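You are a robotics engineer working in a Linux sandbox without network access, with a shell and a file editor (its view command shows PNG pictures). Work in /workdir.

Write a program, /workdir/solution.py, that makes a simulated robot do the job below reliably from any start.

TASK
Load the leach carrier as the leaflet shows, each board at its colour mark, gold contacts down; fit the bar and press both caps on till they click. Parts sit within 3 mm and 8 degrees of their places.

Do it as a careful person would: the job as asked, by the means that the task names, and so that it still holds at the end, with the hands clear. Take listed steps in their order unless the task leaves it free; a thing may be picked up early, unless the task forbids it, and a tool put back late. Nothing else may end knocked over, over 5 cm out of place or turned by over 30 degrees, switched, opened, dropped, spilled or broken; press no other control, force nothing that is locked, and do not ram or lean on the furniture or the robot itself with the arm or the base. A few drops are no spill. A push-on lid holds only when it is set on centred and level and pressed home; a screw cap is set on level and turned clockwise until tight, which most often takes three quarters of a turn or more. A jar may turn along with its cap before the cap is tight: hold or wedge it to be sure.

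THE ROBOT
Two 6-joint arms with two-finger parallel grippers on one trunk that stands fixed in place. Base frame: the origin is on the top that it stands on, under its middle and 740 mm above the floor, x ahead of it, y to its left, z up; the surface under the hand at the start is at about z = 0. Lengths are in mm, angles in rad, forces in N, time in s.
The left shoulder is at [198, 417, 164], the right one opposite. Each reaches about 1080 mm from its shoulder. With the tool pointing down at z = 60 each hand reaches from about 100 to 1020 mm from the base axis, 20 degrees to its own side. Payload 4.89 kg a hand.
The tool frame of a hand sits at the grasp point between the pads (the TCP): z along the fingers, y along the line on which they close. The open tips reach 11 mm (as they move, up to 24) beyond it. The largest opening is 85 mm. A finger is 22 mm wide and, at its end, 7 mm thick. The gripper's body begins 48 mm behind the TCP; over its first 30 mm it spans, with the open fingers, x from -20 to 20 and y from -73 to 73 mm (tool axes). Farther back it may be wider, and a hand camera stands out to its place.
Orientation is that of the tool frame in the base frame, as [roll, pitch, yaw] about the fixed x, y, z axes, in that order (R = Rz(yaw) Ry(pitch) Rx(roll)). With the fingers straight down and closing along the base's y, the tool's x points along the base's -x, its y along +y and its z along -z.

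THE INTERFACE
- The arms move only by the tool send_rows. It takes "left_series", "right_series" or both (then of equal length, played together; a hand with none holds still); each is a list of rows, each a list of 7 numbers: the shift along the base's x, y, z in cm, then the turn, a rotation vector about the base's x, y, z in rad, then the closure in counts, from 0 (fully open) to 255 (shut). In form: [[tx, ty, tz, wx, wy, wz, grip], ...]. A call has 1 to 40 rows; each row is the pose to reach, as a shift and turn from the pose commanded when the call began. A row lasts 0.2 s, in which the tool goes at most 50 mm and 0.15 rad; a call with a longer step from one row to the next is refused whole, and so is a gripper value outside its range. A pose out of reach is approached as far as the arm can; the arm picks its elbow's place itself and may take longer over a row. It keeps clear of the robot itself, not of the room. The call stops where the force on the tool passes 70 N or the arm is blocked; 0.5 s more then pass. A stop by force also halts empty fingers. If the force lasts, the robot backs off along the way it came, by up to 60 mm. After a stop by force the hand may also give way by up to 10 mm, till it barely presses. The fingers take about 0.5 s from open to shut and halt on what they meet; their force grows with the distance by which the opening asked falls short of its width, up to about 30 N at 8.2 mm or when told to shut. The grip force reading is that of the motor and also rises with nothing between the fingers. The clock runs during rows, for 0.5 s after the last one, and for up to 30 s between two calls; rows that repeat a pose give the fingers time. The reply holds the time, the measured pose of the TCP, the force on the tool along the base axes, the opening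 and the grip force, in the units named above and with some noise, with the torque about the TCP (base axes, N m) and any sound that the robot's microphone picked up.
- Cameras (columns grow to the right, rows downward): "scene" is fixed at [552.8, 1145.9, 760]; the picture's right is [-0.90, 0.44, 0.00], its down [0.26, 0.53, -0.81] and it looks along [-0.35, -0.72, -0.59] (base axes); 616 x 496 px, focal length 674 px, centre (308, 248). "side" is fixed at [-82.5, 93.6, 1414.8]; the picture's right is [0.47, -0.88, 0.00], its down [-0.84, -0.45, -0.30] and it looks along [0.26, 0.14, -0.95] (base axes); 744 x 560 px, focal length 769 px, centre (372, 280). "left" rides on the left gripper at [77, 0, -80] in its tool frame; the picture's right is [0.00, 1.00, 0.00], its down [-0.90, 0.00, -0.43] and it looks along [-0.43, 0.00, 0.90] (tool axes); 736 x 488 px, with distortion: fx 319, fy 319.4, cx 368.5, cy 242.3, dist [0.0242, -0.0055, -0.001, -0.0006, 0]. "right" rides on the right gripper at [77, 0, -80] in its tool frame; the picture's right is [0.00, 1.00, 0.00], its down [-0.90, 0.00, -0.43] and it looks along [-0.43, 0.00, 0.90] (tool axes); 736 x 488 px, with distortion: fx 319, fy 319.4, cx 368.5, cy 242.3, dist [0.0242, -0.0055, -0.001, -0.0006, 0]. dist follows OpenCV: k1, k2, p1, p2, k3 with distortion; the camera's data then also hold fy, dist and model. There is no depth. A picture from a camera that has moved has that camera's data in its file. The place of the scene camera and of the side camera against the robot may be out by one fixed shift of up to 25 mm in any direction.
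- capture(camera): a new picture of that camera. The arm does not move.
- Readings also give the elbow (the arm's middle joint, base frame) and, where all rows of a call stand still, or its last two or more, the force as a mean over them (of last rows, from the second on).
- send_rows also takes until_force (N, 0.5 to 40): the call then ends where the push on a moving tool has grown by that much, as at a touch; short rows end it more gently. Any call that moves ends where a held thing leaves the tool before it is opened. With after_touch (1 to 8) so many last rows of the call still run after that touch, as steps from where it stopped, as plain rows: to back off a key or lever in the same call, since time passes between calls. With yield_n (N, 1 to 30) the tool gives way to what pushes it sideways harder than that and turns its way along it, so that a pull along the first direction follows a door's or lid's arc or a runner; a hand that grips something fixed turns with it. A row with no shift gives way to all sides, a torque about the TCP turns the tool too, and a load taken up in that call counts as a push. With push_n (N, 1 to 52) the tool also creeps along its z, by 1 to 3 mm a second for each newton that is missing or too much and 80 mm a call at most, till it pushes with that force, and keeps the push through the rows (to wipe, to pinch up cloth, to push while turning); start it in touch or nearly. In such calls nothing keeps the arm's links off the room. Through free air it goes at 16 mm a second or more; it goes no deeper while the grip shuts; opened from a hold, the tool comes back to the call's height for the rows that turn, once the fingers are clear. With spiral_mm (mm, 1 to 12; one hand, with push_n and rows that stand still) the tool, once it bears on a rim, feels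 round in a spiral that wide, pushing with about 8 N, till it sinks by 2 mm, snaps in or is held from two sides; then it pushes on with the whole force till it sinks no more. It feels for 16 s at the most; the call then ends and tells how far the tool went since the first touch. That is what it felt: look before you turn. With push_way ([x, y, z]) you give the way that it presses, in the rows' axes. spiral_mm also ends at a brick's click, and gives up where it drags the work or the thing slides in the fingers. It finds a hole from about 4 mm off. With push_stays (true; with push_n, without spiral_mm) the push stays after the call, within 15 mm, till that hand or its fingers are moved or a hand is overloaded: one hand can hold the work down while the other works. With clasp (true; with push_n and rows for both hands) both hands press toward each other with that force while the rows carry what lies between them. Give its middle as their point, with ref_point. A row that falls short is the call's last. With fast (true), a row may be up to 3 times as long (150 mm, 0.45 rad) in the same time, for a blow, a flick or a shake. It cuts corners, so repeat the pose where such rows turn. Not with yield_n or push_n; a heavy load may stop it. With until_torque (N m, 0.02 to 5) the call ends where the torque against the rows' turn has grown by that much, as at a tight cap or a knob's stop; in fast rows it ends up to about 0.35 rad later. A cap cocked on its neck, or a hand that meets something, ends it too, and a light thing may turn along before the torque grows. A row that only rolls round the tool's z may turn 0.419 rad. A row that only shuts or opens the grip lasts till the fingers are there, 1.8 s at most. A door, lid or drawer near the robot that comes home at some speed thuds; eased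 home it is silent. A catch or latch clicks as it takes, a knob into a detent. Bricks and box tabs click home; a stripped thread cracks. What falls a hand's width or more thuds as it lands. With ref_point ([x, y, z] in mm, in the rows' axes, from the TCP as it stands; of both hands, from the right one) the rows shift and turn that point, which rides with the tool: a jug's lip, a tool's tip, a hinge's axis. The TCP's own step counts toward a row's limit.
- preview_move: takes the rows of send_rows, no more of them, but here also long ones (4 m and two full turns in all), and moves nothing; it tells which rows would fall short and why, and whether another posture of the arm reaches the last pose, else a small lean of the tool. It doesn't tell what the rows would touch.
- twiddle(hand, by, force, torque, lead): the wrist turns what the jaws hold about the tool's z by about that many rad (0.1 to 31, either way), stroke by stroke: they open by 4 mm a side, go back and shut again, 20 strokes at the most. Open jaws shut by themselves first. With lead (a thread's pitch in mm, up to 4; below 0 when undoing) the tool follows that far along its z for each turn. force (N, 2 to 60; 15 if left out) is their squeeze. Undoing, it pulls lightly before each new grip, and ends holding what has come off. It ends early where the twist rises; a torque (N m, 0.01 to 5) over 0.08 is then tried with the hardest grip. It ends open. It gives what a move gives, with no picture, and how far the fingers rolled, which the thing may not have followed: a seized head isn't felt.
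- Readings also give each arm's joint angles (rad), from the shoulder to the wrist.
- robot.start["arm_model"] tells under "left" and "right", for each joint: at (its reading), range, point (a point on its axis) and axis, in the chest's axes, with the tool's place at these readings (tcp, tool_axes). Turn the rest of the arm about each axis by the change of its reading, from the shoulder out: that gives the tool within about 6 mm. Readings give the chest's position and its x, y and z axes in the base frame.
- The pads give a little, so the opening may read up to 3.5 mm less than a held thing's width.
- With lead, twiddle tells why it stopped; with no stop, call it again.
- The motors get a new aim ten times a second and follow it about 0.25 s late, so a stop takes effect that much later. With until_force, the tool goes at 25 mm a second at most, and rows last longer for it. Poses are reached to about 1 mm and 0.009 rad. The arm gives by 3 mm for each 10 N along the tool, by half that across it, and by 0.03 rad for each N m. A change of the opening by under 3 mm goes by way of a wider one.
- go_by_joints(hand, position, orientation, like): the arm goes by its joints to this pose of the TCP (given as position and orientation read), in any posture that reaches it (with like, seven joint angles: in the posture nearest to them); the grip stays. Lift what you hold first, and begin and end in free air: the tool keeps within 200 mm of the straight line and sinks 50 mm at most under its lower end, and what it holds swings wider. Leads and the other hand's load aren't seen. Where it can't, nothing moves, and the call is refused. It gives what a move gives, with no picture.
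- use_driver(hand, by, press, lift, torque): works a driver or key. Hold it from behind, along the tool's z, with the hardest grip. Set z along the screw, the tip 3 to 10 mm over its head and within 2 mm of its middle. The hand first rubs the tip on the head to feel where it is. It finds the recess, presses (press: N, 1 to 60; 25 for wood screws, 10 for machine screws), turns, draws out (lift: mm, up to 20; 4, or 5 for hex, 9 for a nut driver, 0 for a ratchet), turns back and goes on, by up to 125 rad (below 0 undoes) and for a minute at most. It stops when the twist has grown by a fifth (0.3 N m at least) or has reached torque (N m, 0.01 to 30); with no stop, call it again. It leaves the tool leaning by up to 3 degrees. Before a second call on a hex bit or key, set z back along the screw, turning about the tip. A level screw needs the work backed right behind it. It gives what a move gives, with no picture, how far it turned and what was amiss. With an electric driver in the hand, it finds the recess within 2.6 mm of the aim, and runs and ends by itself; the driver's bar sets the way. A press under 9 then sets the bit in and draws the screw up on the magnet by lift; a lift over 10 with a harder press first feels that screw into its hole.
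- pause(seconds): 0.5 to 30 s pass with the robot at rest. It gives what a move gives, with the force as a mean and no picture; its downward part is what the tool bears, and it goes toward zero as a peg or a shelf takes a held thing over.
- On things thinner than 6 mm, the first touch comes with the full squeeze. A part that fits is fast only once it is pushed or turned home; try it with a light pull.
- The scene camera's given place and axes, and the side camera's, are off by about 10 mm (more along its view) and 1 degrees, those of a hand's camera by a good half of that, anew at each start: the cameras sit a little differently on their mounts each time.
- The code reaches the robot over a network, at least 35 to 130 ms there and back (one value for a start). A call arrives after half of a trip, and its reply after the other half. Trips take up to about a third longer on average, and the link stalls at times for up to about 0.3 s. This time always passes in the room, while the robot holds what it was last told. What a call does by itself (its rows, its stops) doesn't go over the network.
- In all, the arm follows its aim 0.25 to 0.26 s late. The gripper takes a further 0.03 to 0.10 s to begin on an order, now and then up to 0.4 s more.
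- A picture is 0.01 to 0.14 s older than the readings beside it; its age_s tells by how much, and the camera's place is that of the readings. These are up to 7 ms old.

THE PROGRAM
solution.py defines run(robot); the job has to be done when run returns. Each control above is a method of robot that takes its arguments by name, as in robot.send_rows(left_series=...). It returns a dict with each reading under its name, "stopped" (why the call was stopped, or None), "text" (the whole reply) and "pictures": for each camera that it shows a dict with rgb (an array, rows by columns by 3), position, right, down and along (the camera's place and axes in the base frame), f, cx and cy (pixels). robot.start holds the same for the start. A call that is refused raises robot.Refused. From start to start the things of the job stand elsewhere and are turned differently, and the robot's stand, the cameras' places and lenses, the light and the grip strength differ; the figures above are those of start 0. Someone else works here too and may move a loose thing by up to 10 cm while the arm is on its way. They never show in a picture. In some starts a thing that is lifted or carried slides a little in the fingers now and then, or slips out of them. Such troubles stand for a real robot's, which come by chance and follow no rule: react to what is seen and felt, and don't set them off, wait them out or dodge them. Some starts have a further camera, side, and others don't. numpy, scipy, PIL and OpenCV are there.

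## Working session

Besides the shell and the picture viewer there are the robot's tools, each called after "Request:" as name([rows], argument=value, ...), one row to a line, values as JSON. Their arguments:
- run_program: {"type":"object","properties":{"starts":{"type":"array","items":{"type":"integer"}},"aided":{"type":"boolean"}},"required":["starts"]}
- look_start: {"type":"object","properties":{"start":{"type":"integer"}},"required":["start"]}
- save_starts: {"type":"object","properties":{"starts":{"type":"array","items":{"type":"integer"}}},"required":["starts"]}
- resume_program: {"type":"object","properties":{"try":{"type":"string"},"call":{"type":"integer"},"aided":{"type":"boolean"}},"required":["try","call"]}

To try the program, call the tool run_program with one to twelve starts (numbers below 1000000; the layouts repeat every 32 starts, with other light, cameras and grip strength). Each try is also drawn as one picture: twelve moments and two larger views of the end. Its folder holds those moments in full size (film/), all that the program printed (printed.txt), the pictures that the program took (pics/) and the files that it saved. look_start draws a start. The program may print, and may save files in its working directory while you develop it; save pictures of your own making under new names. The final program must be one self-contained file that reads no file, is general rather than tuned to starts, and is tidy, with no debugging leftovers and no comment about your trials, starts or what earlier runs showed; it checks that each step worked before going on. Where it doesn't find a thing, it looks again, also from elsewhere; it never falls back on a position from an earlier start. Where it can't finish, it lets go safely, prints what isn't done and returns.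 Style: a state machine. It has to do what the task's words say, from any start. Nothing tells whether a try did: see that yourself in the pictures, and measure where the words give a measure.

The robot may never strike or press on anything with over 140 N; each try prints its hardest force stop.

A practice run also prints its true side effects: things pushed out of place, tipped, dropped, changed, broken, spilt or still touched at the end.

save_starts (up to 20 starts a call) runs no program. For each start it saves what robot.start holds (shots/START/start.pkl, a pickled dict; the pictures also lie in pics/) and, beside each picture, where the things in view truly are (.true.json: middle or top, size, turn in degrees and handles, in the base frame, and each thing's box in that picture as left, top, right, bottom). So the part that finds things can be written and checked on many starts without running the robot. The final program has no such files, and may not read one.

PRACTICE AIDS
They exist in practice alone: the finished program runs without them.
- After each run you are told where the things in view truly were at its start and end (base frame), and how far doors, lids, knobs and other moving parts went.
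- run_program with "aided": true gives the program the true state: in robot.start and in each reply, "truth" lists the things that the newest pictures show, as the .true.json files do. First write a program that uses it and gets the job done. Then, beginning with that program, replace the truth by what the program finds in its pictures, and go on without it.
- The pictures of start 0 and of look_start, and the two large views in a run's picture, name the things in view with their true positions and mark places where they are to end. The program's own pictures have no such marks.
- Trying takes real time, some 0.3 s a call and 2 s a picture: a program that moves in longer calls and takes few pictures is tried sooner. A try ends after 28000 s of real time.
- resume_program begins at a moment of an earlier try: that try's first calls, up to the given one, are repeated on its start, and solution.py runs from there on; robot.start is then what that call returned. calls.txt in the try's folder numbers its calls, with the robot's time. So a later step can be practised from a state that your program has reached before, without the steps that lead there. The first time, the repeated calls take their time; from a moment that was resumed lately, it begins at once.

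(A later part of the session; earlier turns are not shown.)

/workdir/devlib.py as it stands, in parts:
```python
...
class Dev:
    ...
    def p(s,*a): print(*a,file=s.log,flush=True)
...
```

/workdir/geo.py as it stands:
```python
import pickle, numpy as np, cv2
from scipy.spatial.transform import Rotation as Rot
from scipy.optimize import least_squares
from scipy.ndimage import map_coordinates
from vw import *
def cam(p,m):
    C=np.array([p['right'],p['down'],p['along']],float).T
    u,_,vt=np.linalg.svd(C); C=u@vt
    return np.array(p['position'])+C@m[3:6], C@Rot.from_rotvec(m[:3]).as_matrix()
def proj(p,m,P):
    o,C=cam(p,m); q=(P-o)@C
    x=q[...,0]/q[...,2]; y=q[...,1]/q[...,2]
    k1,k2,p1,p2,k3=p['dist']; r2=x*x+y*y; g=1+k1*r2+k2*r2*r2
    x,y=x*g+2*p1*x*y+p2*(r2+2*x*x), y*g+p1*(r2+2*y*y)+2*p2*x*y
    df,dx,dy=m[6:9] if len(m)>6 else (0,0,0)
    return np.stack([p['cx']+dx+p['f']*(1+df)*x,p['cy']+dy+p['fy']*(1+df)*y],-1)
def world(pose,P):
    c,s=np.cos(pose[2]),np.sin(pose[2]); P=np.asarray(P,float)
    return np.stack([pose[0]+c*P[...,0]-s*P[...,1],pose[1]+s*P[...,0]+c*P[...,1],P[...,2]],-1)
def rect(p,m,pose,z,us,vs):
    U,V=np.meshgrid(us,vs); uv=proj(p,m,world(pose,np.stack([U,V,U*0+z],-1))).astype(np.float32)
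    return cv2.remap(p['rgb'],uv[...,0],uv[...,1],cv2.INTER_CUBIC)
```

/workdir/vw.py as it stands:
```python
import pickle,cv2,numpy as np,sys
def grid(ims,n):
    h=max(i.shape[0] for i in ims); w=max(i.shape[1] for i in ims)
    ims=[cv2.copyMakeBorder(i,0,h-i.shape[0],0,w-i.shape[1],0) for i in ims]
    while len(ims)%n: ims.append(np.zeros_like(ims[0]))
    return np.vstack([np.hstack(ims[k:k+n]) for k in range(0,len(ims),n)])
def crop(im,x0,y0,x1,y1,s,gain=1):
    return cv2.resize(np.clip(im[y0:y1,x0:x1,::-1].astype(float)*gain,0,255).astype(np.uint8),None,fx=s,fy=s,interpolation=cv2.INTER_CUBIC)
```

```bash
cd /workdir; grep -v "^ \(right\|left\)" runs/009_start1/log.txt | cut -c1-330
```

```text
[20, 0, 48] right hand would fall short: row 2 (row 2: the arm would meet the robot's body; short by 85.0 mm and 0.0 rad; no clear posture reaches the last pose f
[90, -30, 48] every row is in reach
[110, -70, 40] every row is in reach
table right t 12.3 to [200   0  10] err [ 0.2  0.8 13.9] [ 0.4 -0.  -0.4] F [0.8, -0.4, 0.9] [0.03, -0.01, 0.0] gap 0.0 20.4 stopped in row 8 (right hand): the force on the tool changed by as much as was asked; the commanded pose now lies on the row's line, as far along as the tool got ["stopped in row 8 (right hand): the force 
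[200.2   0.8  23.9]
Y right t 14.8 to [ 279 -110  110] err [-1.3 -0.6  0.7] [ 3.5 -0.7  0.4] F [-0.2, -0.3, -0.1] [0.04, 0.01, 0.0] gap 9.9 0.0  
down right t 17.3 to [ 279 -110   47] err [-0.9 -0.3  0. ] [-3.3 -3.4  0.4] F [0.3, 0.9, -0.7] [0.02, -0.01, -0.01] gap 9.9 0.0  
shut right t 18.7 to [ 279. -110.   47.] err [-1.1 -0.2 -0.2] [-0.2 -3.   3.4] F [0.6, 0.9, 0.3] [0.03, 0.01, 0.08] gap 2.4 20.5  
lift right t 20.2 to [ 279 -110   62] err [-0.5 -0.3 -0.3] [-2.1 -2.6  0.4] F [0.3, -0.9, 0.0] [0.01, 0.03, 0.03] gap 1.9 20.1  
insert right t 26.2 to [327.7  93.6  43. ] err [ 0.51  0.4  11.6 ] [ 4.6 -2.9  3.4] F [-0.1, 0.4, 0.7] [-0.03, -0.06, 0.0] gap 1.9 20.4 stopped in row 6 (right hand): the force on the tool changed by as much as was asked; the commanded pose now lies on the row's line, as far along as the tool got ["stopped in row 6 (right hand):
[328.2  94.   54.6]
open right t 27.4 to [328.2  94.   54.6] err [-1.2 -0.9  0. ] [0. 0. 0.] F [0.2, -0.1, 1.0] [0.0, 0.01, 0.0] gap 10.0 0.1  
[('leach carrier', [328.0, 133.0, 29.0], -89.0, 0), ('yellow divider', [329.0, 93.0, 28.0], 1.0, 4), ('grey clamp bar', [460.0, 123.0, 24.0], -84.0, 0)]
G right t 30.0 to [283.2 -88.3 110. ] err [-0.7 -2.  -0.3] [ 1.9  1.7 -1.6] F [-0.1, -0.8, -0.6] [0.02, 0.02, 0.0] gap 10.0 0.1  
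down right t 32.5 to [283.2 -88.3  47. ] err [-0.3 -1.7 -1.2] [-3.1  2.7 -1.6] F [-0.5, 0.3, -0.2] [0.01, 0.0, -0.05] gap 10.0 0.0  
shut right t 33.9 to [283.2 -88.3  47. ] err [-0.3 -1.6 -1.2] [-3.1  2.7 -1.6] F [0.3, 0.0, 0.0] [0.01, -0.03, 0.02] gap 2.1 19.7  
lift right t 35.3 to [283.2 -88.3  62. ] err [-1.2 -1.2 -0.5] [-3.1  2.7 -1.6] F [-0.3, 0.3, -1.3] [0.02, -0.02, -0.04] gap 2.1 19.7  
insert right t 42.6 to [326.5 193.6  43. ] err [-0.27 -0.6   2.9 ] [-1.6  2.  -1.6] F [0.0, 0.3, 0.7] [0.02, 0.01, 0.03] gap 2.1 20.1 stopped in row 9 (right hand): the force on the tool changed by as much as was asked; the commanded pose now lies on the row's line, as far along as the tool got ["stopped in row 9 (right hand): t
[326.2 193.   45.9]
open right t 44.0 to [326.2 193.   45.9] err [-0.2 -1.  -0.2] [0. 0. 0.] F [0.0, -0.9, 0.3] [0.02, -0.01, 0.01] gap 9.9 0.1  
[('leach carrier', [328.0, 133.0, 29.0], -89.0, 0), ('green desktop board', [326.0, 193.0, 23.0], 1.0, 0), ('yellow divider', [329.0, 93.0, 28.0], 1.0, 4), ('grey clamp bar', [460.0, 123.0, 24.0], -84.0, 0)]
B right t 47.1 to [252 -60 110] err [ 0.6  1.  -0.9] [-1.   3.2  0.4] F [0.1, -0.1, 0.2] [0.03, 0.0, 0.0] gap 9.9 0.0  
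down right t 49.6 to [252 -60  47] err [-0.3  0.1  0. ] [-2.8  4.6  1.4] F [0.1, -0.1, 0.3] [0.03, 0.01, -0.01] gap 9.9 0.0  
shut right t 51.0 to [252. -60.  47.] err [-0.4 -0.3  0. ] [-4.7  5.   0.4] F [0.0, -2.0, 0.5] [-0.08, 0.01, -0.05] gap 2.2 20.1  
lift right t 52.4 to [252 -60  62] err [-0.9 -0.6 -1. ] [-2.8  4.6  1.4] F [0.6, 0.3, 0.2] [-0.02, -0.02, -0.01] gap 2.2 20.2  
insert right t 58.8 to [291.7 113.2  43. ] err [-0.45 -0.67  4.1 ] [ 0.4 -2.   1.4] F [0.9, 1.6, 0.3] [0.01, 0.05, -0.04] gap 2.2 20.0 stopped in row 8 (right hand): the force on the tool changed by as much as was asked; the commanded pose now lies on the row's line, as far along as the tool got ["stopped in row 8 (right hand): 
[291.3 112.5  47.1]
open right t 60.2 to [291.3 112.5  47.1] err [0. 0. 0.] [0. 0. 0.] F [-0.2, -0.2, -0.5] [0.01, 0.02, 0.0] gap 10.0 0.1  
[('leach carrier', [328.0, 133.0, 29.0], -89.0, 0), ('green desktop board', [326.0, 193.0, 23.0], 1.0, 0), ('blue laptop board', [292.0, 113.0, 23.0], 1.0, 0), ('yellow divider', [329.0, 93.0, 28.0], 0.0, 4), ('grey clamp bar', [460.0, 123.0, 24.0], -84.0, 0)]
B right t 62.8 to [323.  -73.3 110. ] err [-1.8 -0.5 -0.4] [ 4.5  4.2 -3.6] F [-0.5, -0.6, 0.1] [0.0, 0.0, 0.02] gap 10.0 0.0  
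down right t 65.4 to [323.  -73.3  47. ] err [-1.9  0.8  1.3] [-0.6  5.2 -3.6] F [-0.5, -0.9, 1.0] [-0.01, 0.0, -0.01] gap 10.0 0.0  
shut right t 66.8 to [323.  -73.3  47. ] err [-2.1  0.6  1.1] [-2.6  5.6 -1.6] F [-1.4, -0.6, -0.1] [-0.09, 0.0, 0.03] gap 2.0 20.3  
lift right t 68.2 to [323.  -73.3  62. ] err [-1.2  0.6  0.1] [-0.8  4.2 -3.6] F [-0.1, 0.5, 0.5] [0.02, 0.0, 0.01] gap 2.0 20.5  
insert right t 75.3 to [363.1 114.   43. ] err [ 0.56  0.76 14.1 ] [-5.6  2.  -6.6] F [-0.6, -0.1, 1.2] [-0.01, 0.0, 0.03] gap 2.0 20.4 stopped in row 4 (right hand): the force on the tool changed by as much as was asked; the commanded pose now lies on the row's line, as far along as the tool got ["stopped in row 4 (right hand):
[363.7 114.8  57.1]
open right t 76.8 to [363.7 114.8  57.1] err [0. 0. 0.] [0. 0. 0.] F [-1.0, 0.3, 0.5] [0.0, 0.0, -0.01] gap 10.0 0.0  
[('leach carrier', [328.0, 133.0, 29.0], -89.0, 0), ('green desktop board', [326.0, 193.0, 23.0], 1.0, 0), ('blue laptop board', [292.0, 113.0, 23.0], 1.0, 0), ('blue laptop board', [365.0, 114.0, 28.0], 0.0, 8), ('yellow divider', [329.0, 93.0, 28.0], 0.0, 4), ('grey clamp bar', [460.0, 123.0, 24.0], -84.0, 0)]
R right t 79.7 to [ 275.  -131.7  110. ] err [-1.   1.5 -0.2] [10.4 -2.   5.4] F [0.0, 0.5, -0.1] [0.03, 0.01, 0.01] gap 10.0 0.2  
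down right t 82.2 to [ 275.  -131.7   47. ] err [1.2 0.1 1. ] [ 3.5 -0.7  5.4] F [-0.2, 0.3, -0.2] [-0.02, 0.0, 0.0] gap 10.0 0.1  
shut right t 83.7 to [ 275.  -131.7   47. ] err [1.2 0.  1. ] [ 3.5 -0.7  5.4] F [-0.4, -0.3, -0.1] [-0.02, -0.01, 0.0] gap 1.7 20.2  
lift right t 85.1 to [ 275.  -131.7   62. ] err [-0.1 -0.2 -0.3] [ 3.5 -0.7  5.4] F [0.3, -0.2, 0.2] [0.01, 0.0, -0.01] gap 1.7 19.9  
insert right t 91.1 to [328.4  33.6  43. ] err [-1.12 -0.21 11.1 ] [1.6 2.  5.4] F [1.2, 0.0, -1.1] [0.02, 0.01, 0.03] gap 1.7 20.1 stopped in row 6 (right hand): the force on the tool changed by as much as was asked; the commanded pose now lies on the row's line, as far along as the tool got ["stopped in row 6 (right hand): the
[327.3  33.4  54.1]
open right t 92.5 to [327.3  33.4  54.1] err [-0.1  0.  -0.1] [0. 0. 0.] F [-0.6, 0.3, 0.2] [0.03, 0.02, -0.01] gap 10.0 0.0  
[('leach carrier', [328.0, 131.0, 29.0], -89.0, 0), ('green desktop board', [326.0, 191.0, 23.0], 1.0, 0), ('blue laptop board', [292.0, 110.0, 23.0], 1.0, 0), ('blue laptop board', [365.0, 111.0, 28.0], 0.0, 8), ('yellow divider', [329.0, 89.0, 28.0], 0.0, 7), ('red desktop board', [326.0, 31.0, 27.0], 1.0, 3), ('grey clamp bar
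```

```bash
cd /workdir; python3 -c "
from vw import *
S=pickle.load(open('runs/009_start1/shots.pkl','rb'))
print([(i,s['tag']) for i,s in enumerate(S)][:8])
ims=[crop(S[k*7+j]['pic']['rgb'],290,50,460,330,1.8,1.2) for j in (0,3,4) for k in range(5)]
cv2.imwrite('v/a.png',grid(ims,5))"
```

```text
[(0, 'Yhover'), (1, 'Ylow'), (2, 'Yshut'), (3, 'Yover'), (4, 'Ynear'), (5, 'Yin'), (6, 'Ydone'), (7, 'Ghover')]
```

View /workdir/v/a.png

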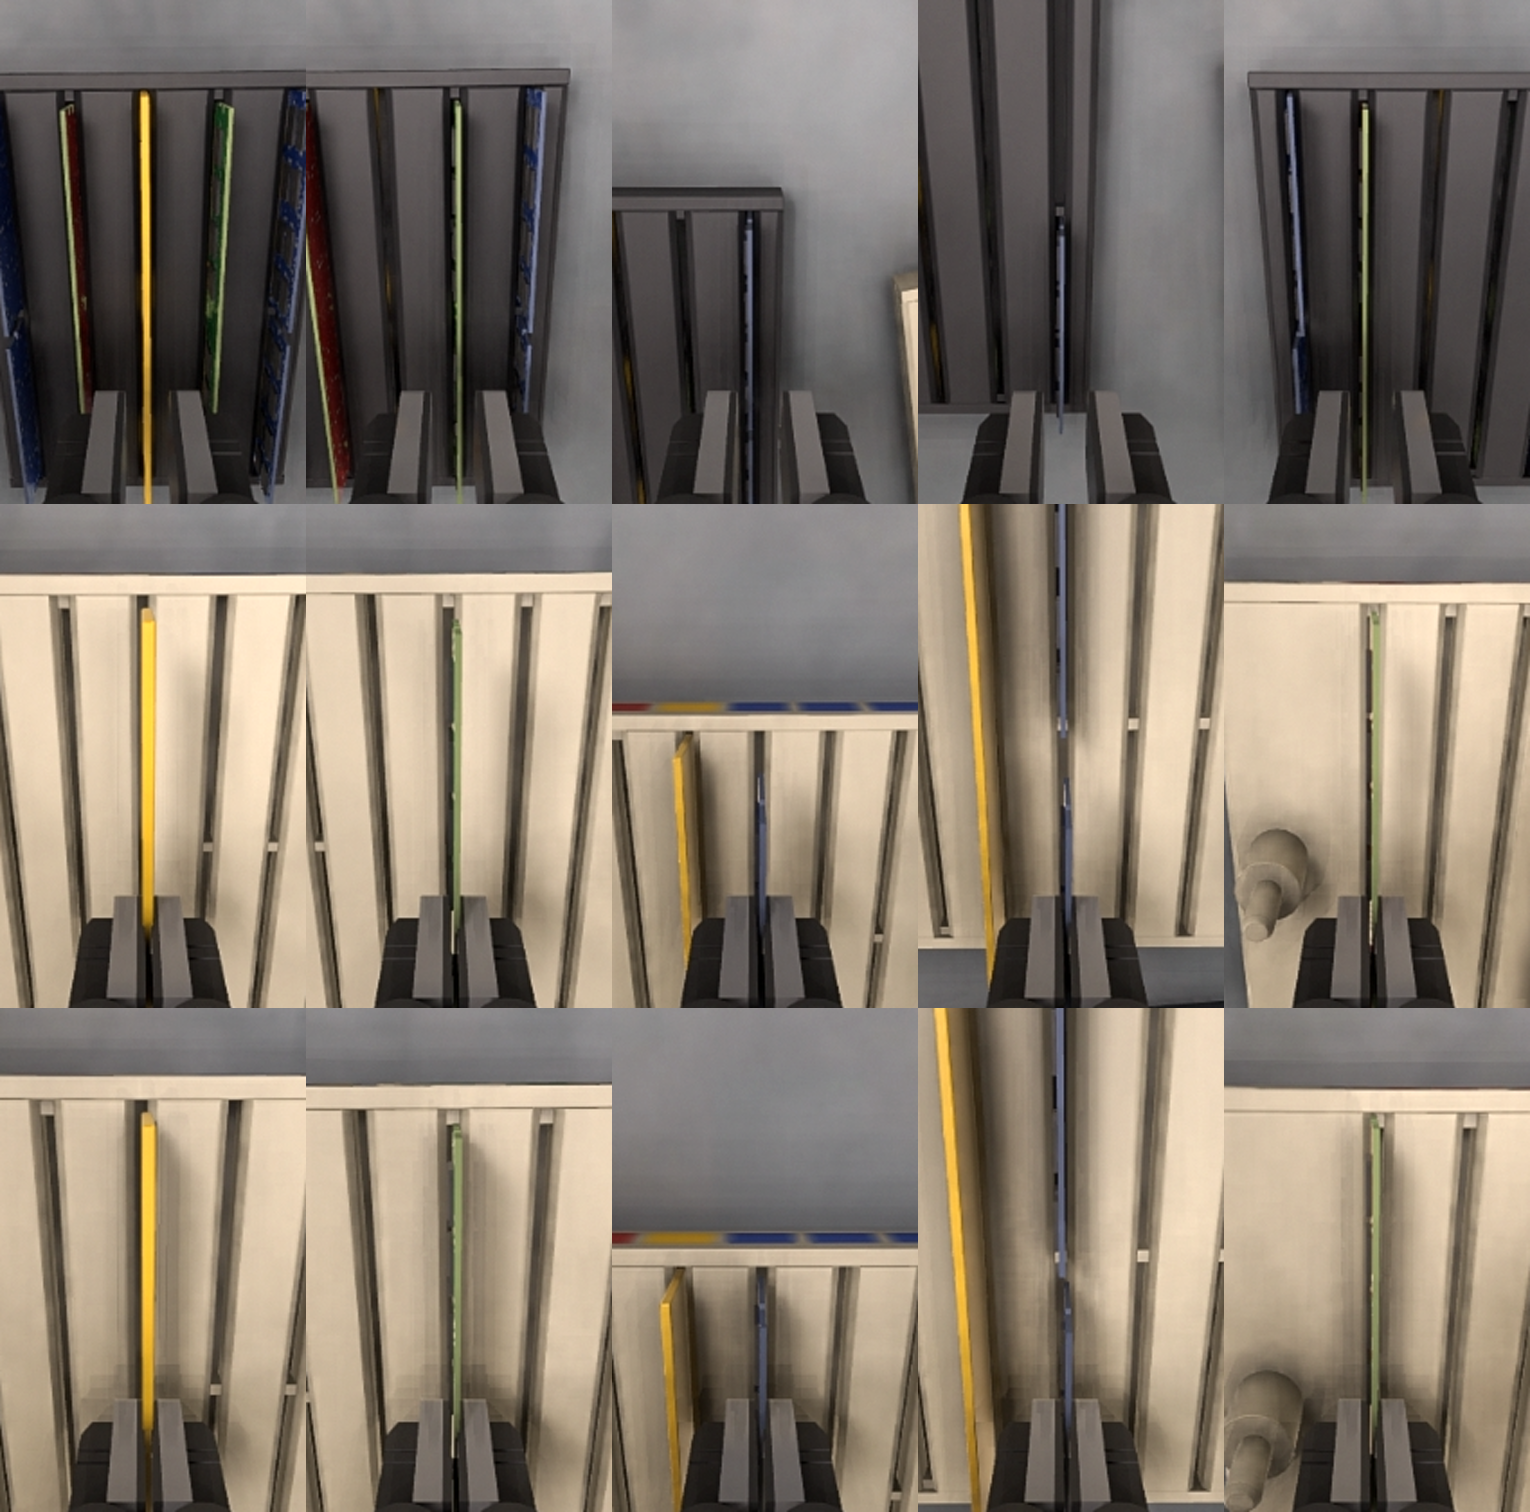

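```bash
cd /workdir; cat > meas.py <<'E'
from geo import *
S=pickle.load(open('runs/005_start1/shots.pkl','rb'))
x=np.load('x1.npy'); m=x[:6]; car=x[9:12]
def plane(p,o,a,b,ra,rb,res,g=10,gain=1.3):
    A,B=np.meshgrid(np.arange(*ra,res),np.arange(*rb,res))
    P=np.array(o,float)+A[...,None]*np.array(a)+B[...,None]*np.array(b)
    uv=proj(p,m,P).astype(np.float32); im=np.clip(cv2.remap(p['rgb'],uv[...,0],uv[...,1],cv2.INTER_CUBIC)[:,:,::-1]*gain,0,255).astype(np.uint8)
    for k in range(int(np.ceil(ra[0]/g)),int(ra[1]/g)+1):
        for l in range(int(np.ceil(rb[0]/g)),int(rb[1]/g)+1):
            cv2.circle(im,(int(round((k*g-ra[0])/res)),int(round((l*g-rb[0])/res))),2 if k==0 or l==0 else 1,(0,0,255) if k==0 or l==0 else (0,255,0),-1)
    return im
if __name__=='__main__':
    U=np.array([np.cos(car[2]),np.sin(car[2]),0]); V=np.array([-U[1],U[0],0]); Z=np.array([0,0,1.])
    ims=[]
    for i,s in [(5,1),(5,-1),(4,1),(1,-1)]:
        for z in (38,58):
            ims.append(plane(S[i]['pic'],np.r_[car[:2],z]+U*s*128,U,V,(-20,20),(-20,20),.15,5))
    cv2.imwrite('v/a.png',grid(ims,4))
E
python3 meas.py
```

```text
(no output)
```

View /workdir/v/a.png

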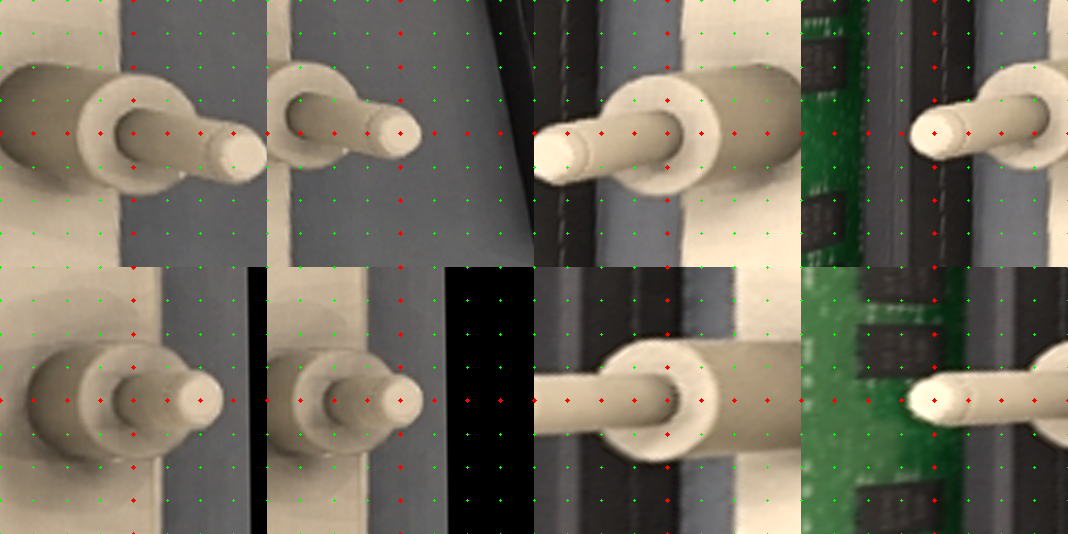

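```bash
cd /workdir; cat > meas2.py <<'E'
from meas import *
a=np.radians(-84); U=np.array([np.cos(a),np.sin(a),0]); V=np.array([-U[1],U[0],0]); Z=np.array([0,0,1.])
ims=[plane(S[i]['pic'],[460,123,6],U,V,(-150,150),(-30,30),.22,10,1.8) for i in (20,21)]
ims+=[plane(S[i]['pic'],[460,123,48],U,V,(-150,150),(-20,20),.22,10,1.8) for i in (20,21,22)]
ims+=[plane(S[i]['pic'],np.array([460,123,0])-V*6,U,-Z,(-150,150),(-55,5),.22,10,1.8) for i in (11,)]
cv2.imwrite('v/a.png',grid(ims,1))
E
python3 meas2.py
```

```text
(no output)
```

View /workdir/v/a.png

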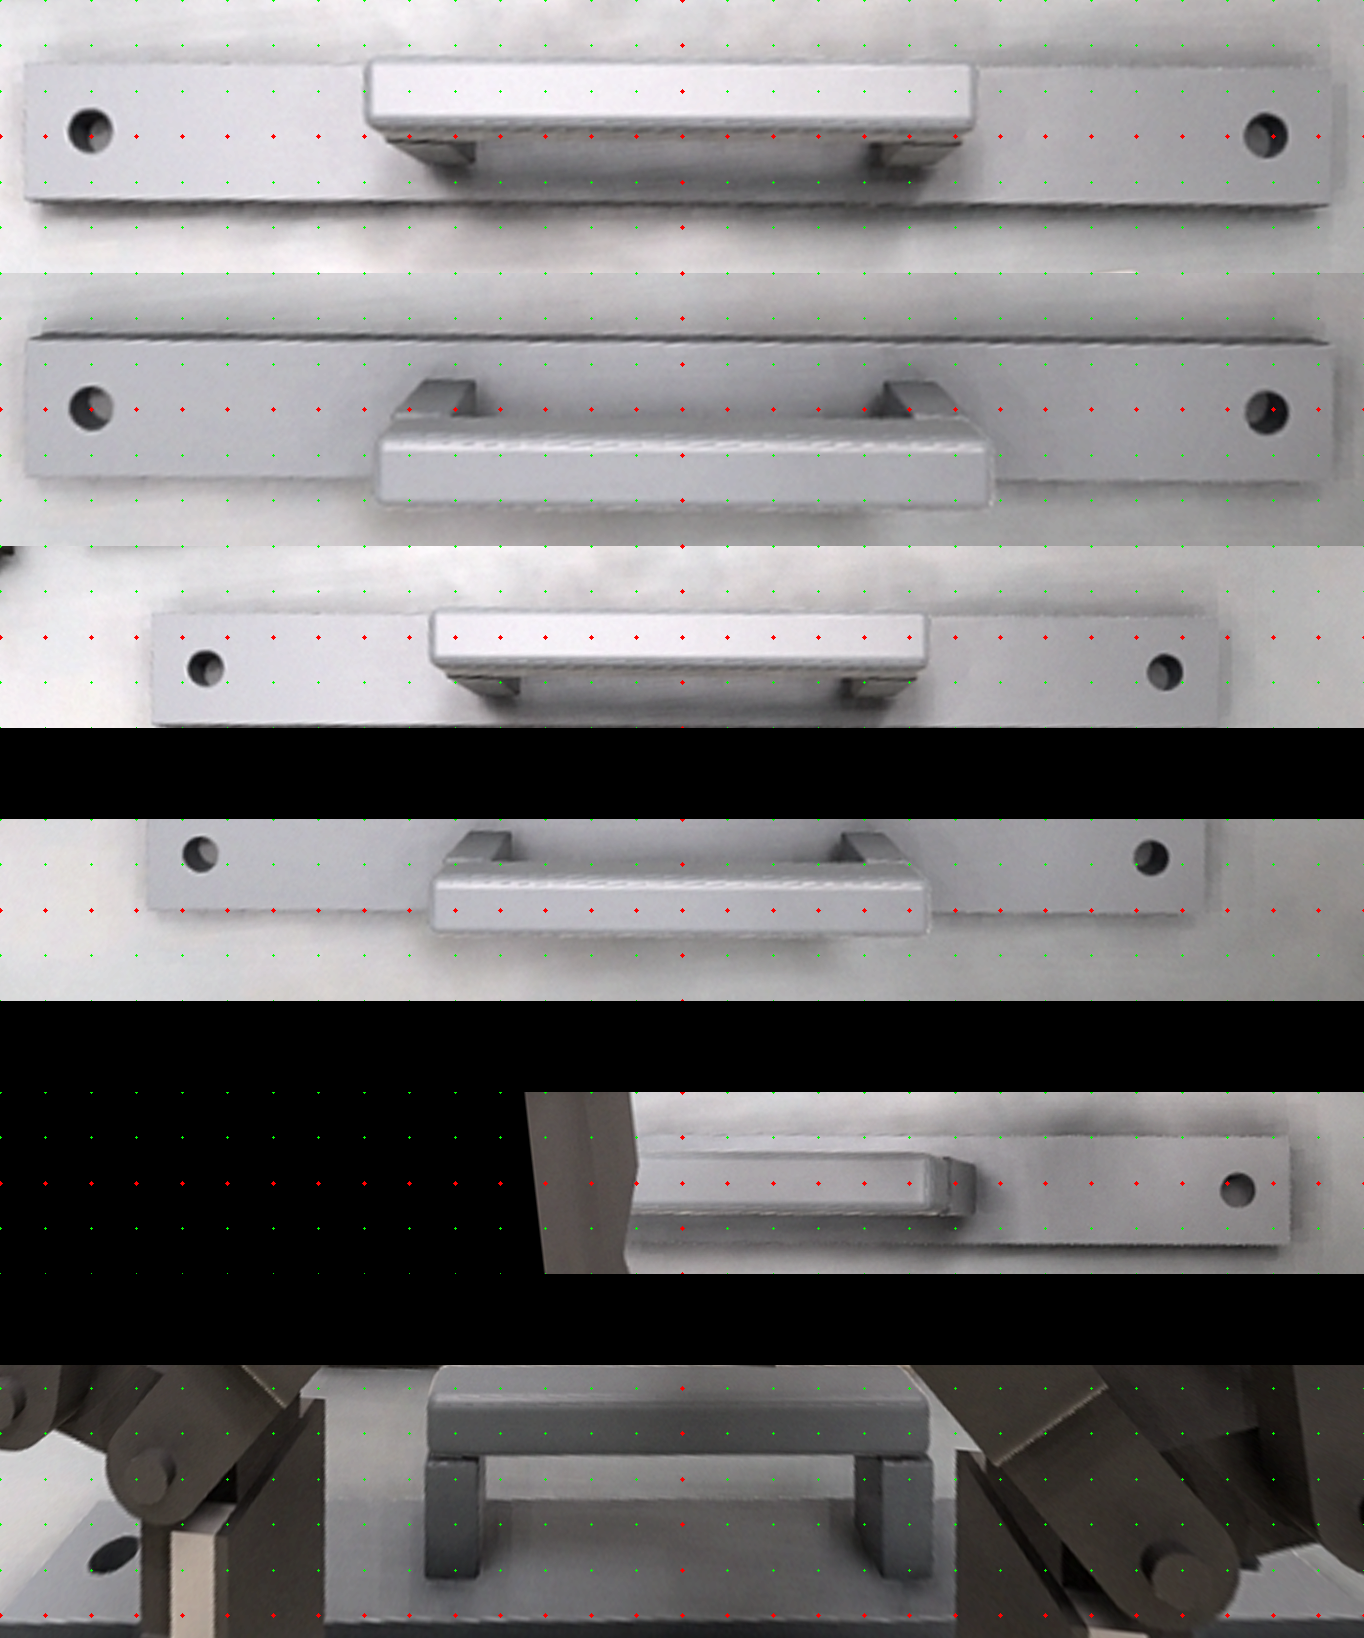

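```bash
cd /workdir; cat > meas3.py <<'E'
from meas import *
X=np.array([1.,0,0]);Y=np.array([0,1.,0]);Z=np.array([0,0,1.])
ims=[plane(S[i]['pic'],[193,-239,z],Y,X,(-25,25),(-25,25),.2,5,1.1) for z in (16,) for i in (14,16,17,18,19)]
a=np.radians(-11); U=np.array([np.cos(a),np.sin(a),0]); V=np.array([-U[1],U[0],0])
r=[plane(S[i]['pic'],[279,-110,z],V,U,(-62,62),(-82,82),.3,10,2.2) for i,z in [(16,17),(15,17),(16,38)]]
cv2.imwrite('v/a.png',grid([grid(ims,5),grid(r,3)],1))
E
python3 meas3.py
```

```text
(no output)
```

View /workdir/v/a.png

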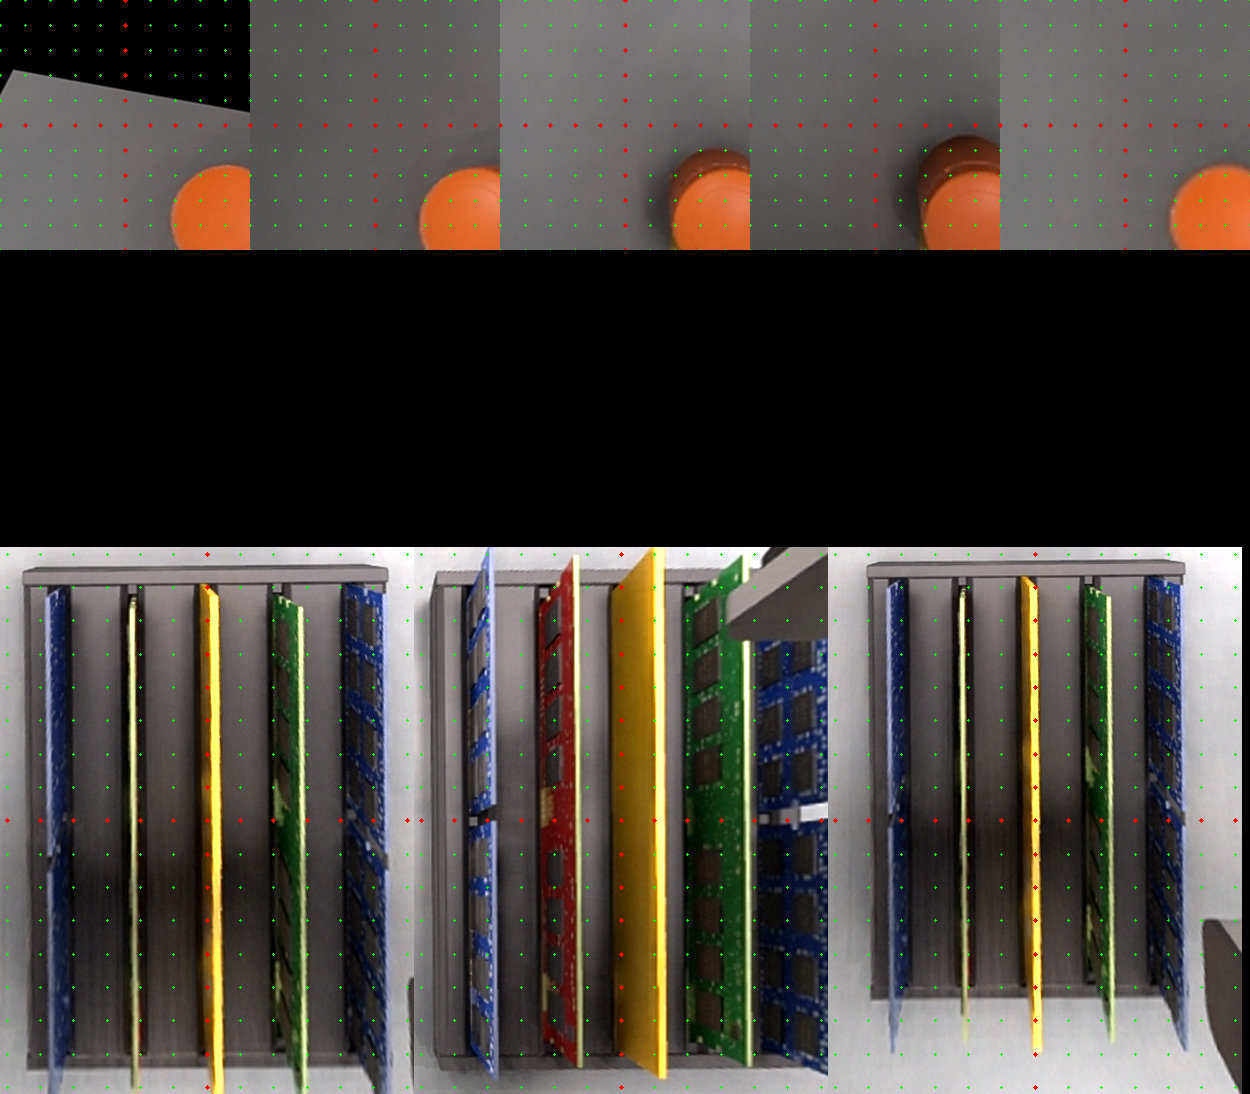

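```bash
cd /workdir
cat > meas4.py <<'E'
from meas import *
S9=pickle.load(open('runs/009_start1/shots.pkl','rb'))
import glob
for i in range(0,32,5):
    s=pickle.load(open(f'shots/{i}/start.pkl','rb'))
    for h in ('right','left'):
        p=s['pictures'][h]; R=Rot.from_euler('xyz',s[h+'_orientation']).as_matrix()
        print(i,h,np.round(R.T@(p['position']-s[h+'_position']),1),np.round(R.T@p['along'],3),p['f'],p['cx'],p['cy'],p['rgb'].shape,end=' | ')
    print()
ims=[]
for s in (S9[0],S9[3],S[0]):
    p=s['pic']; R=Rot.from_euler('xyz',s['st']['right_orientation']).as_matrix(); o=np.array(s['st']['right_position'])
    ims.append(plane(p,o+R[:,0]*11,R[:,1],R[:,2],(-40,80),(-50,30),.22,10,2.5))
cv2.imwrite('v/a.png',grid(ims,3))
E
python3 meas4.py
```

```text
0 right [ 77.   -0.2 -79.9] [-0.431  0.     0.902] 319.0 368.5 242.3 (488, 736, 3) | 0 left [ 76.5   0.2 -80.7] [-0.431  0.001  0.902] 319.0 368.5 242.3 (488, 736, 3) | 
5 right [ 76.5   0.2 -80. ] [-0.432 -0.001  0.902] 319.0 368.5 242.3 (488, 736, 3) | 5 left [ 77.    0.5 -80.5] [-0.431 -0.001  0.902] 319.0 368.5 242.3 (488, 736, 3) | 
10 right [ 77.5  -0.  -80. ] [-0.431 -0.001  0.903] 319.0 368.5 242.3 (488, 736, 3) | 10 left [ 76.5   0.2 -80.9] [-0.431 -0.002  0.902] 319.0 368.5 242.3 (488, 736, 3) | 
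15 right [ 77.   -0.2 -80. ] [-0.429  0.001  0.903] 319.0 368.5 242.3 (488, 736, 3) | 15 left [ 76.7   0.2 -80.5] [-0.43  -0.     0.903] 319.0 368.5 242.3 (488, 736, 3) | 
20 right [ 79.7  -0.5 -78.5] [-0.43   0.001  0.903] 319.0 368.5 242.3 (488, 736, 3) | 20 left [ 76.8   0.3 -80.7] [-0.43  -0.     0.903] 319.0 368.5 242.3 (488, 736, 3) | 
25 right [ 76.6  -0.1 -80.1] [-0.431 -0.001  0.902] 319.0 368.5 242.3 (488, 736, 3) | 25 left [ 77.3   0.3 -80.3] [-0.431 -0.002  0.902] 319.0 368.5 242.3 (488, 736, 3) | 
30 right [ 76.7   0.1 -79.9] [-0.43  -0.     0.903] 319.0 368.5 242.3 (488, 736, 3) | 30 left [ 77.1  -0.1 -80.5] [-0.43   0.001  0.903] 319.0 368.5 242.3 (488, 736, 3) | 
```

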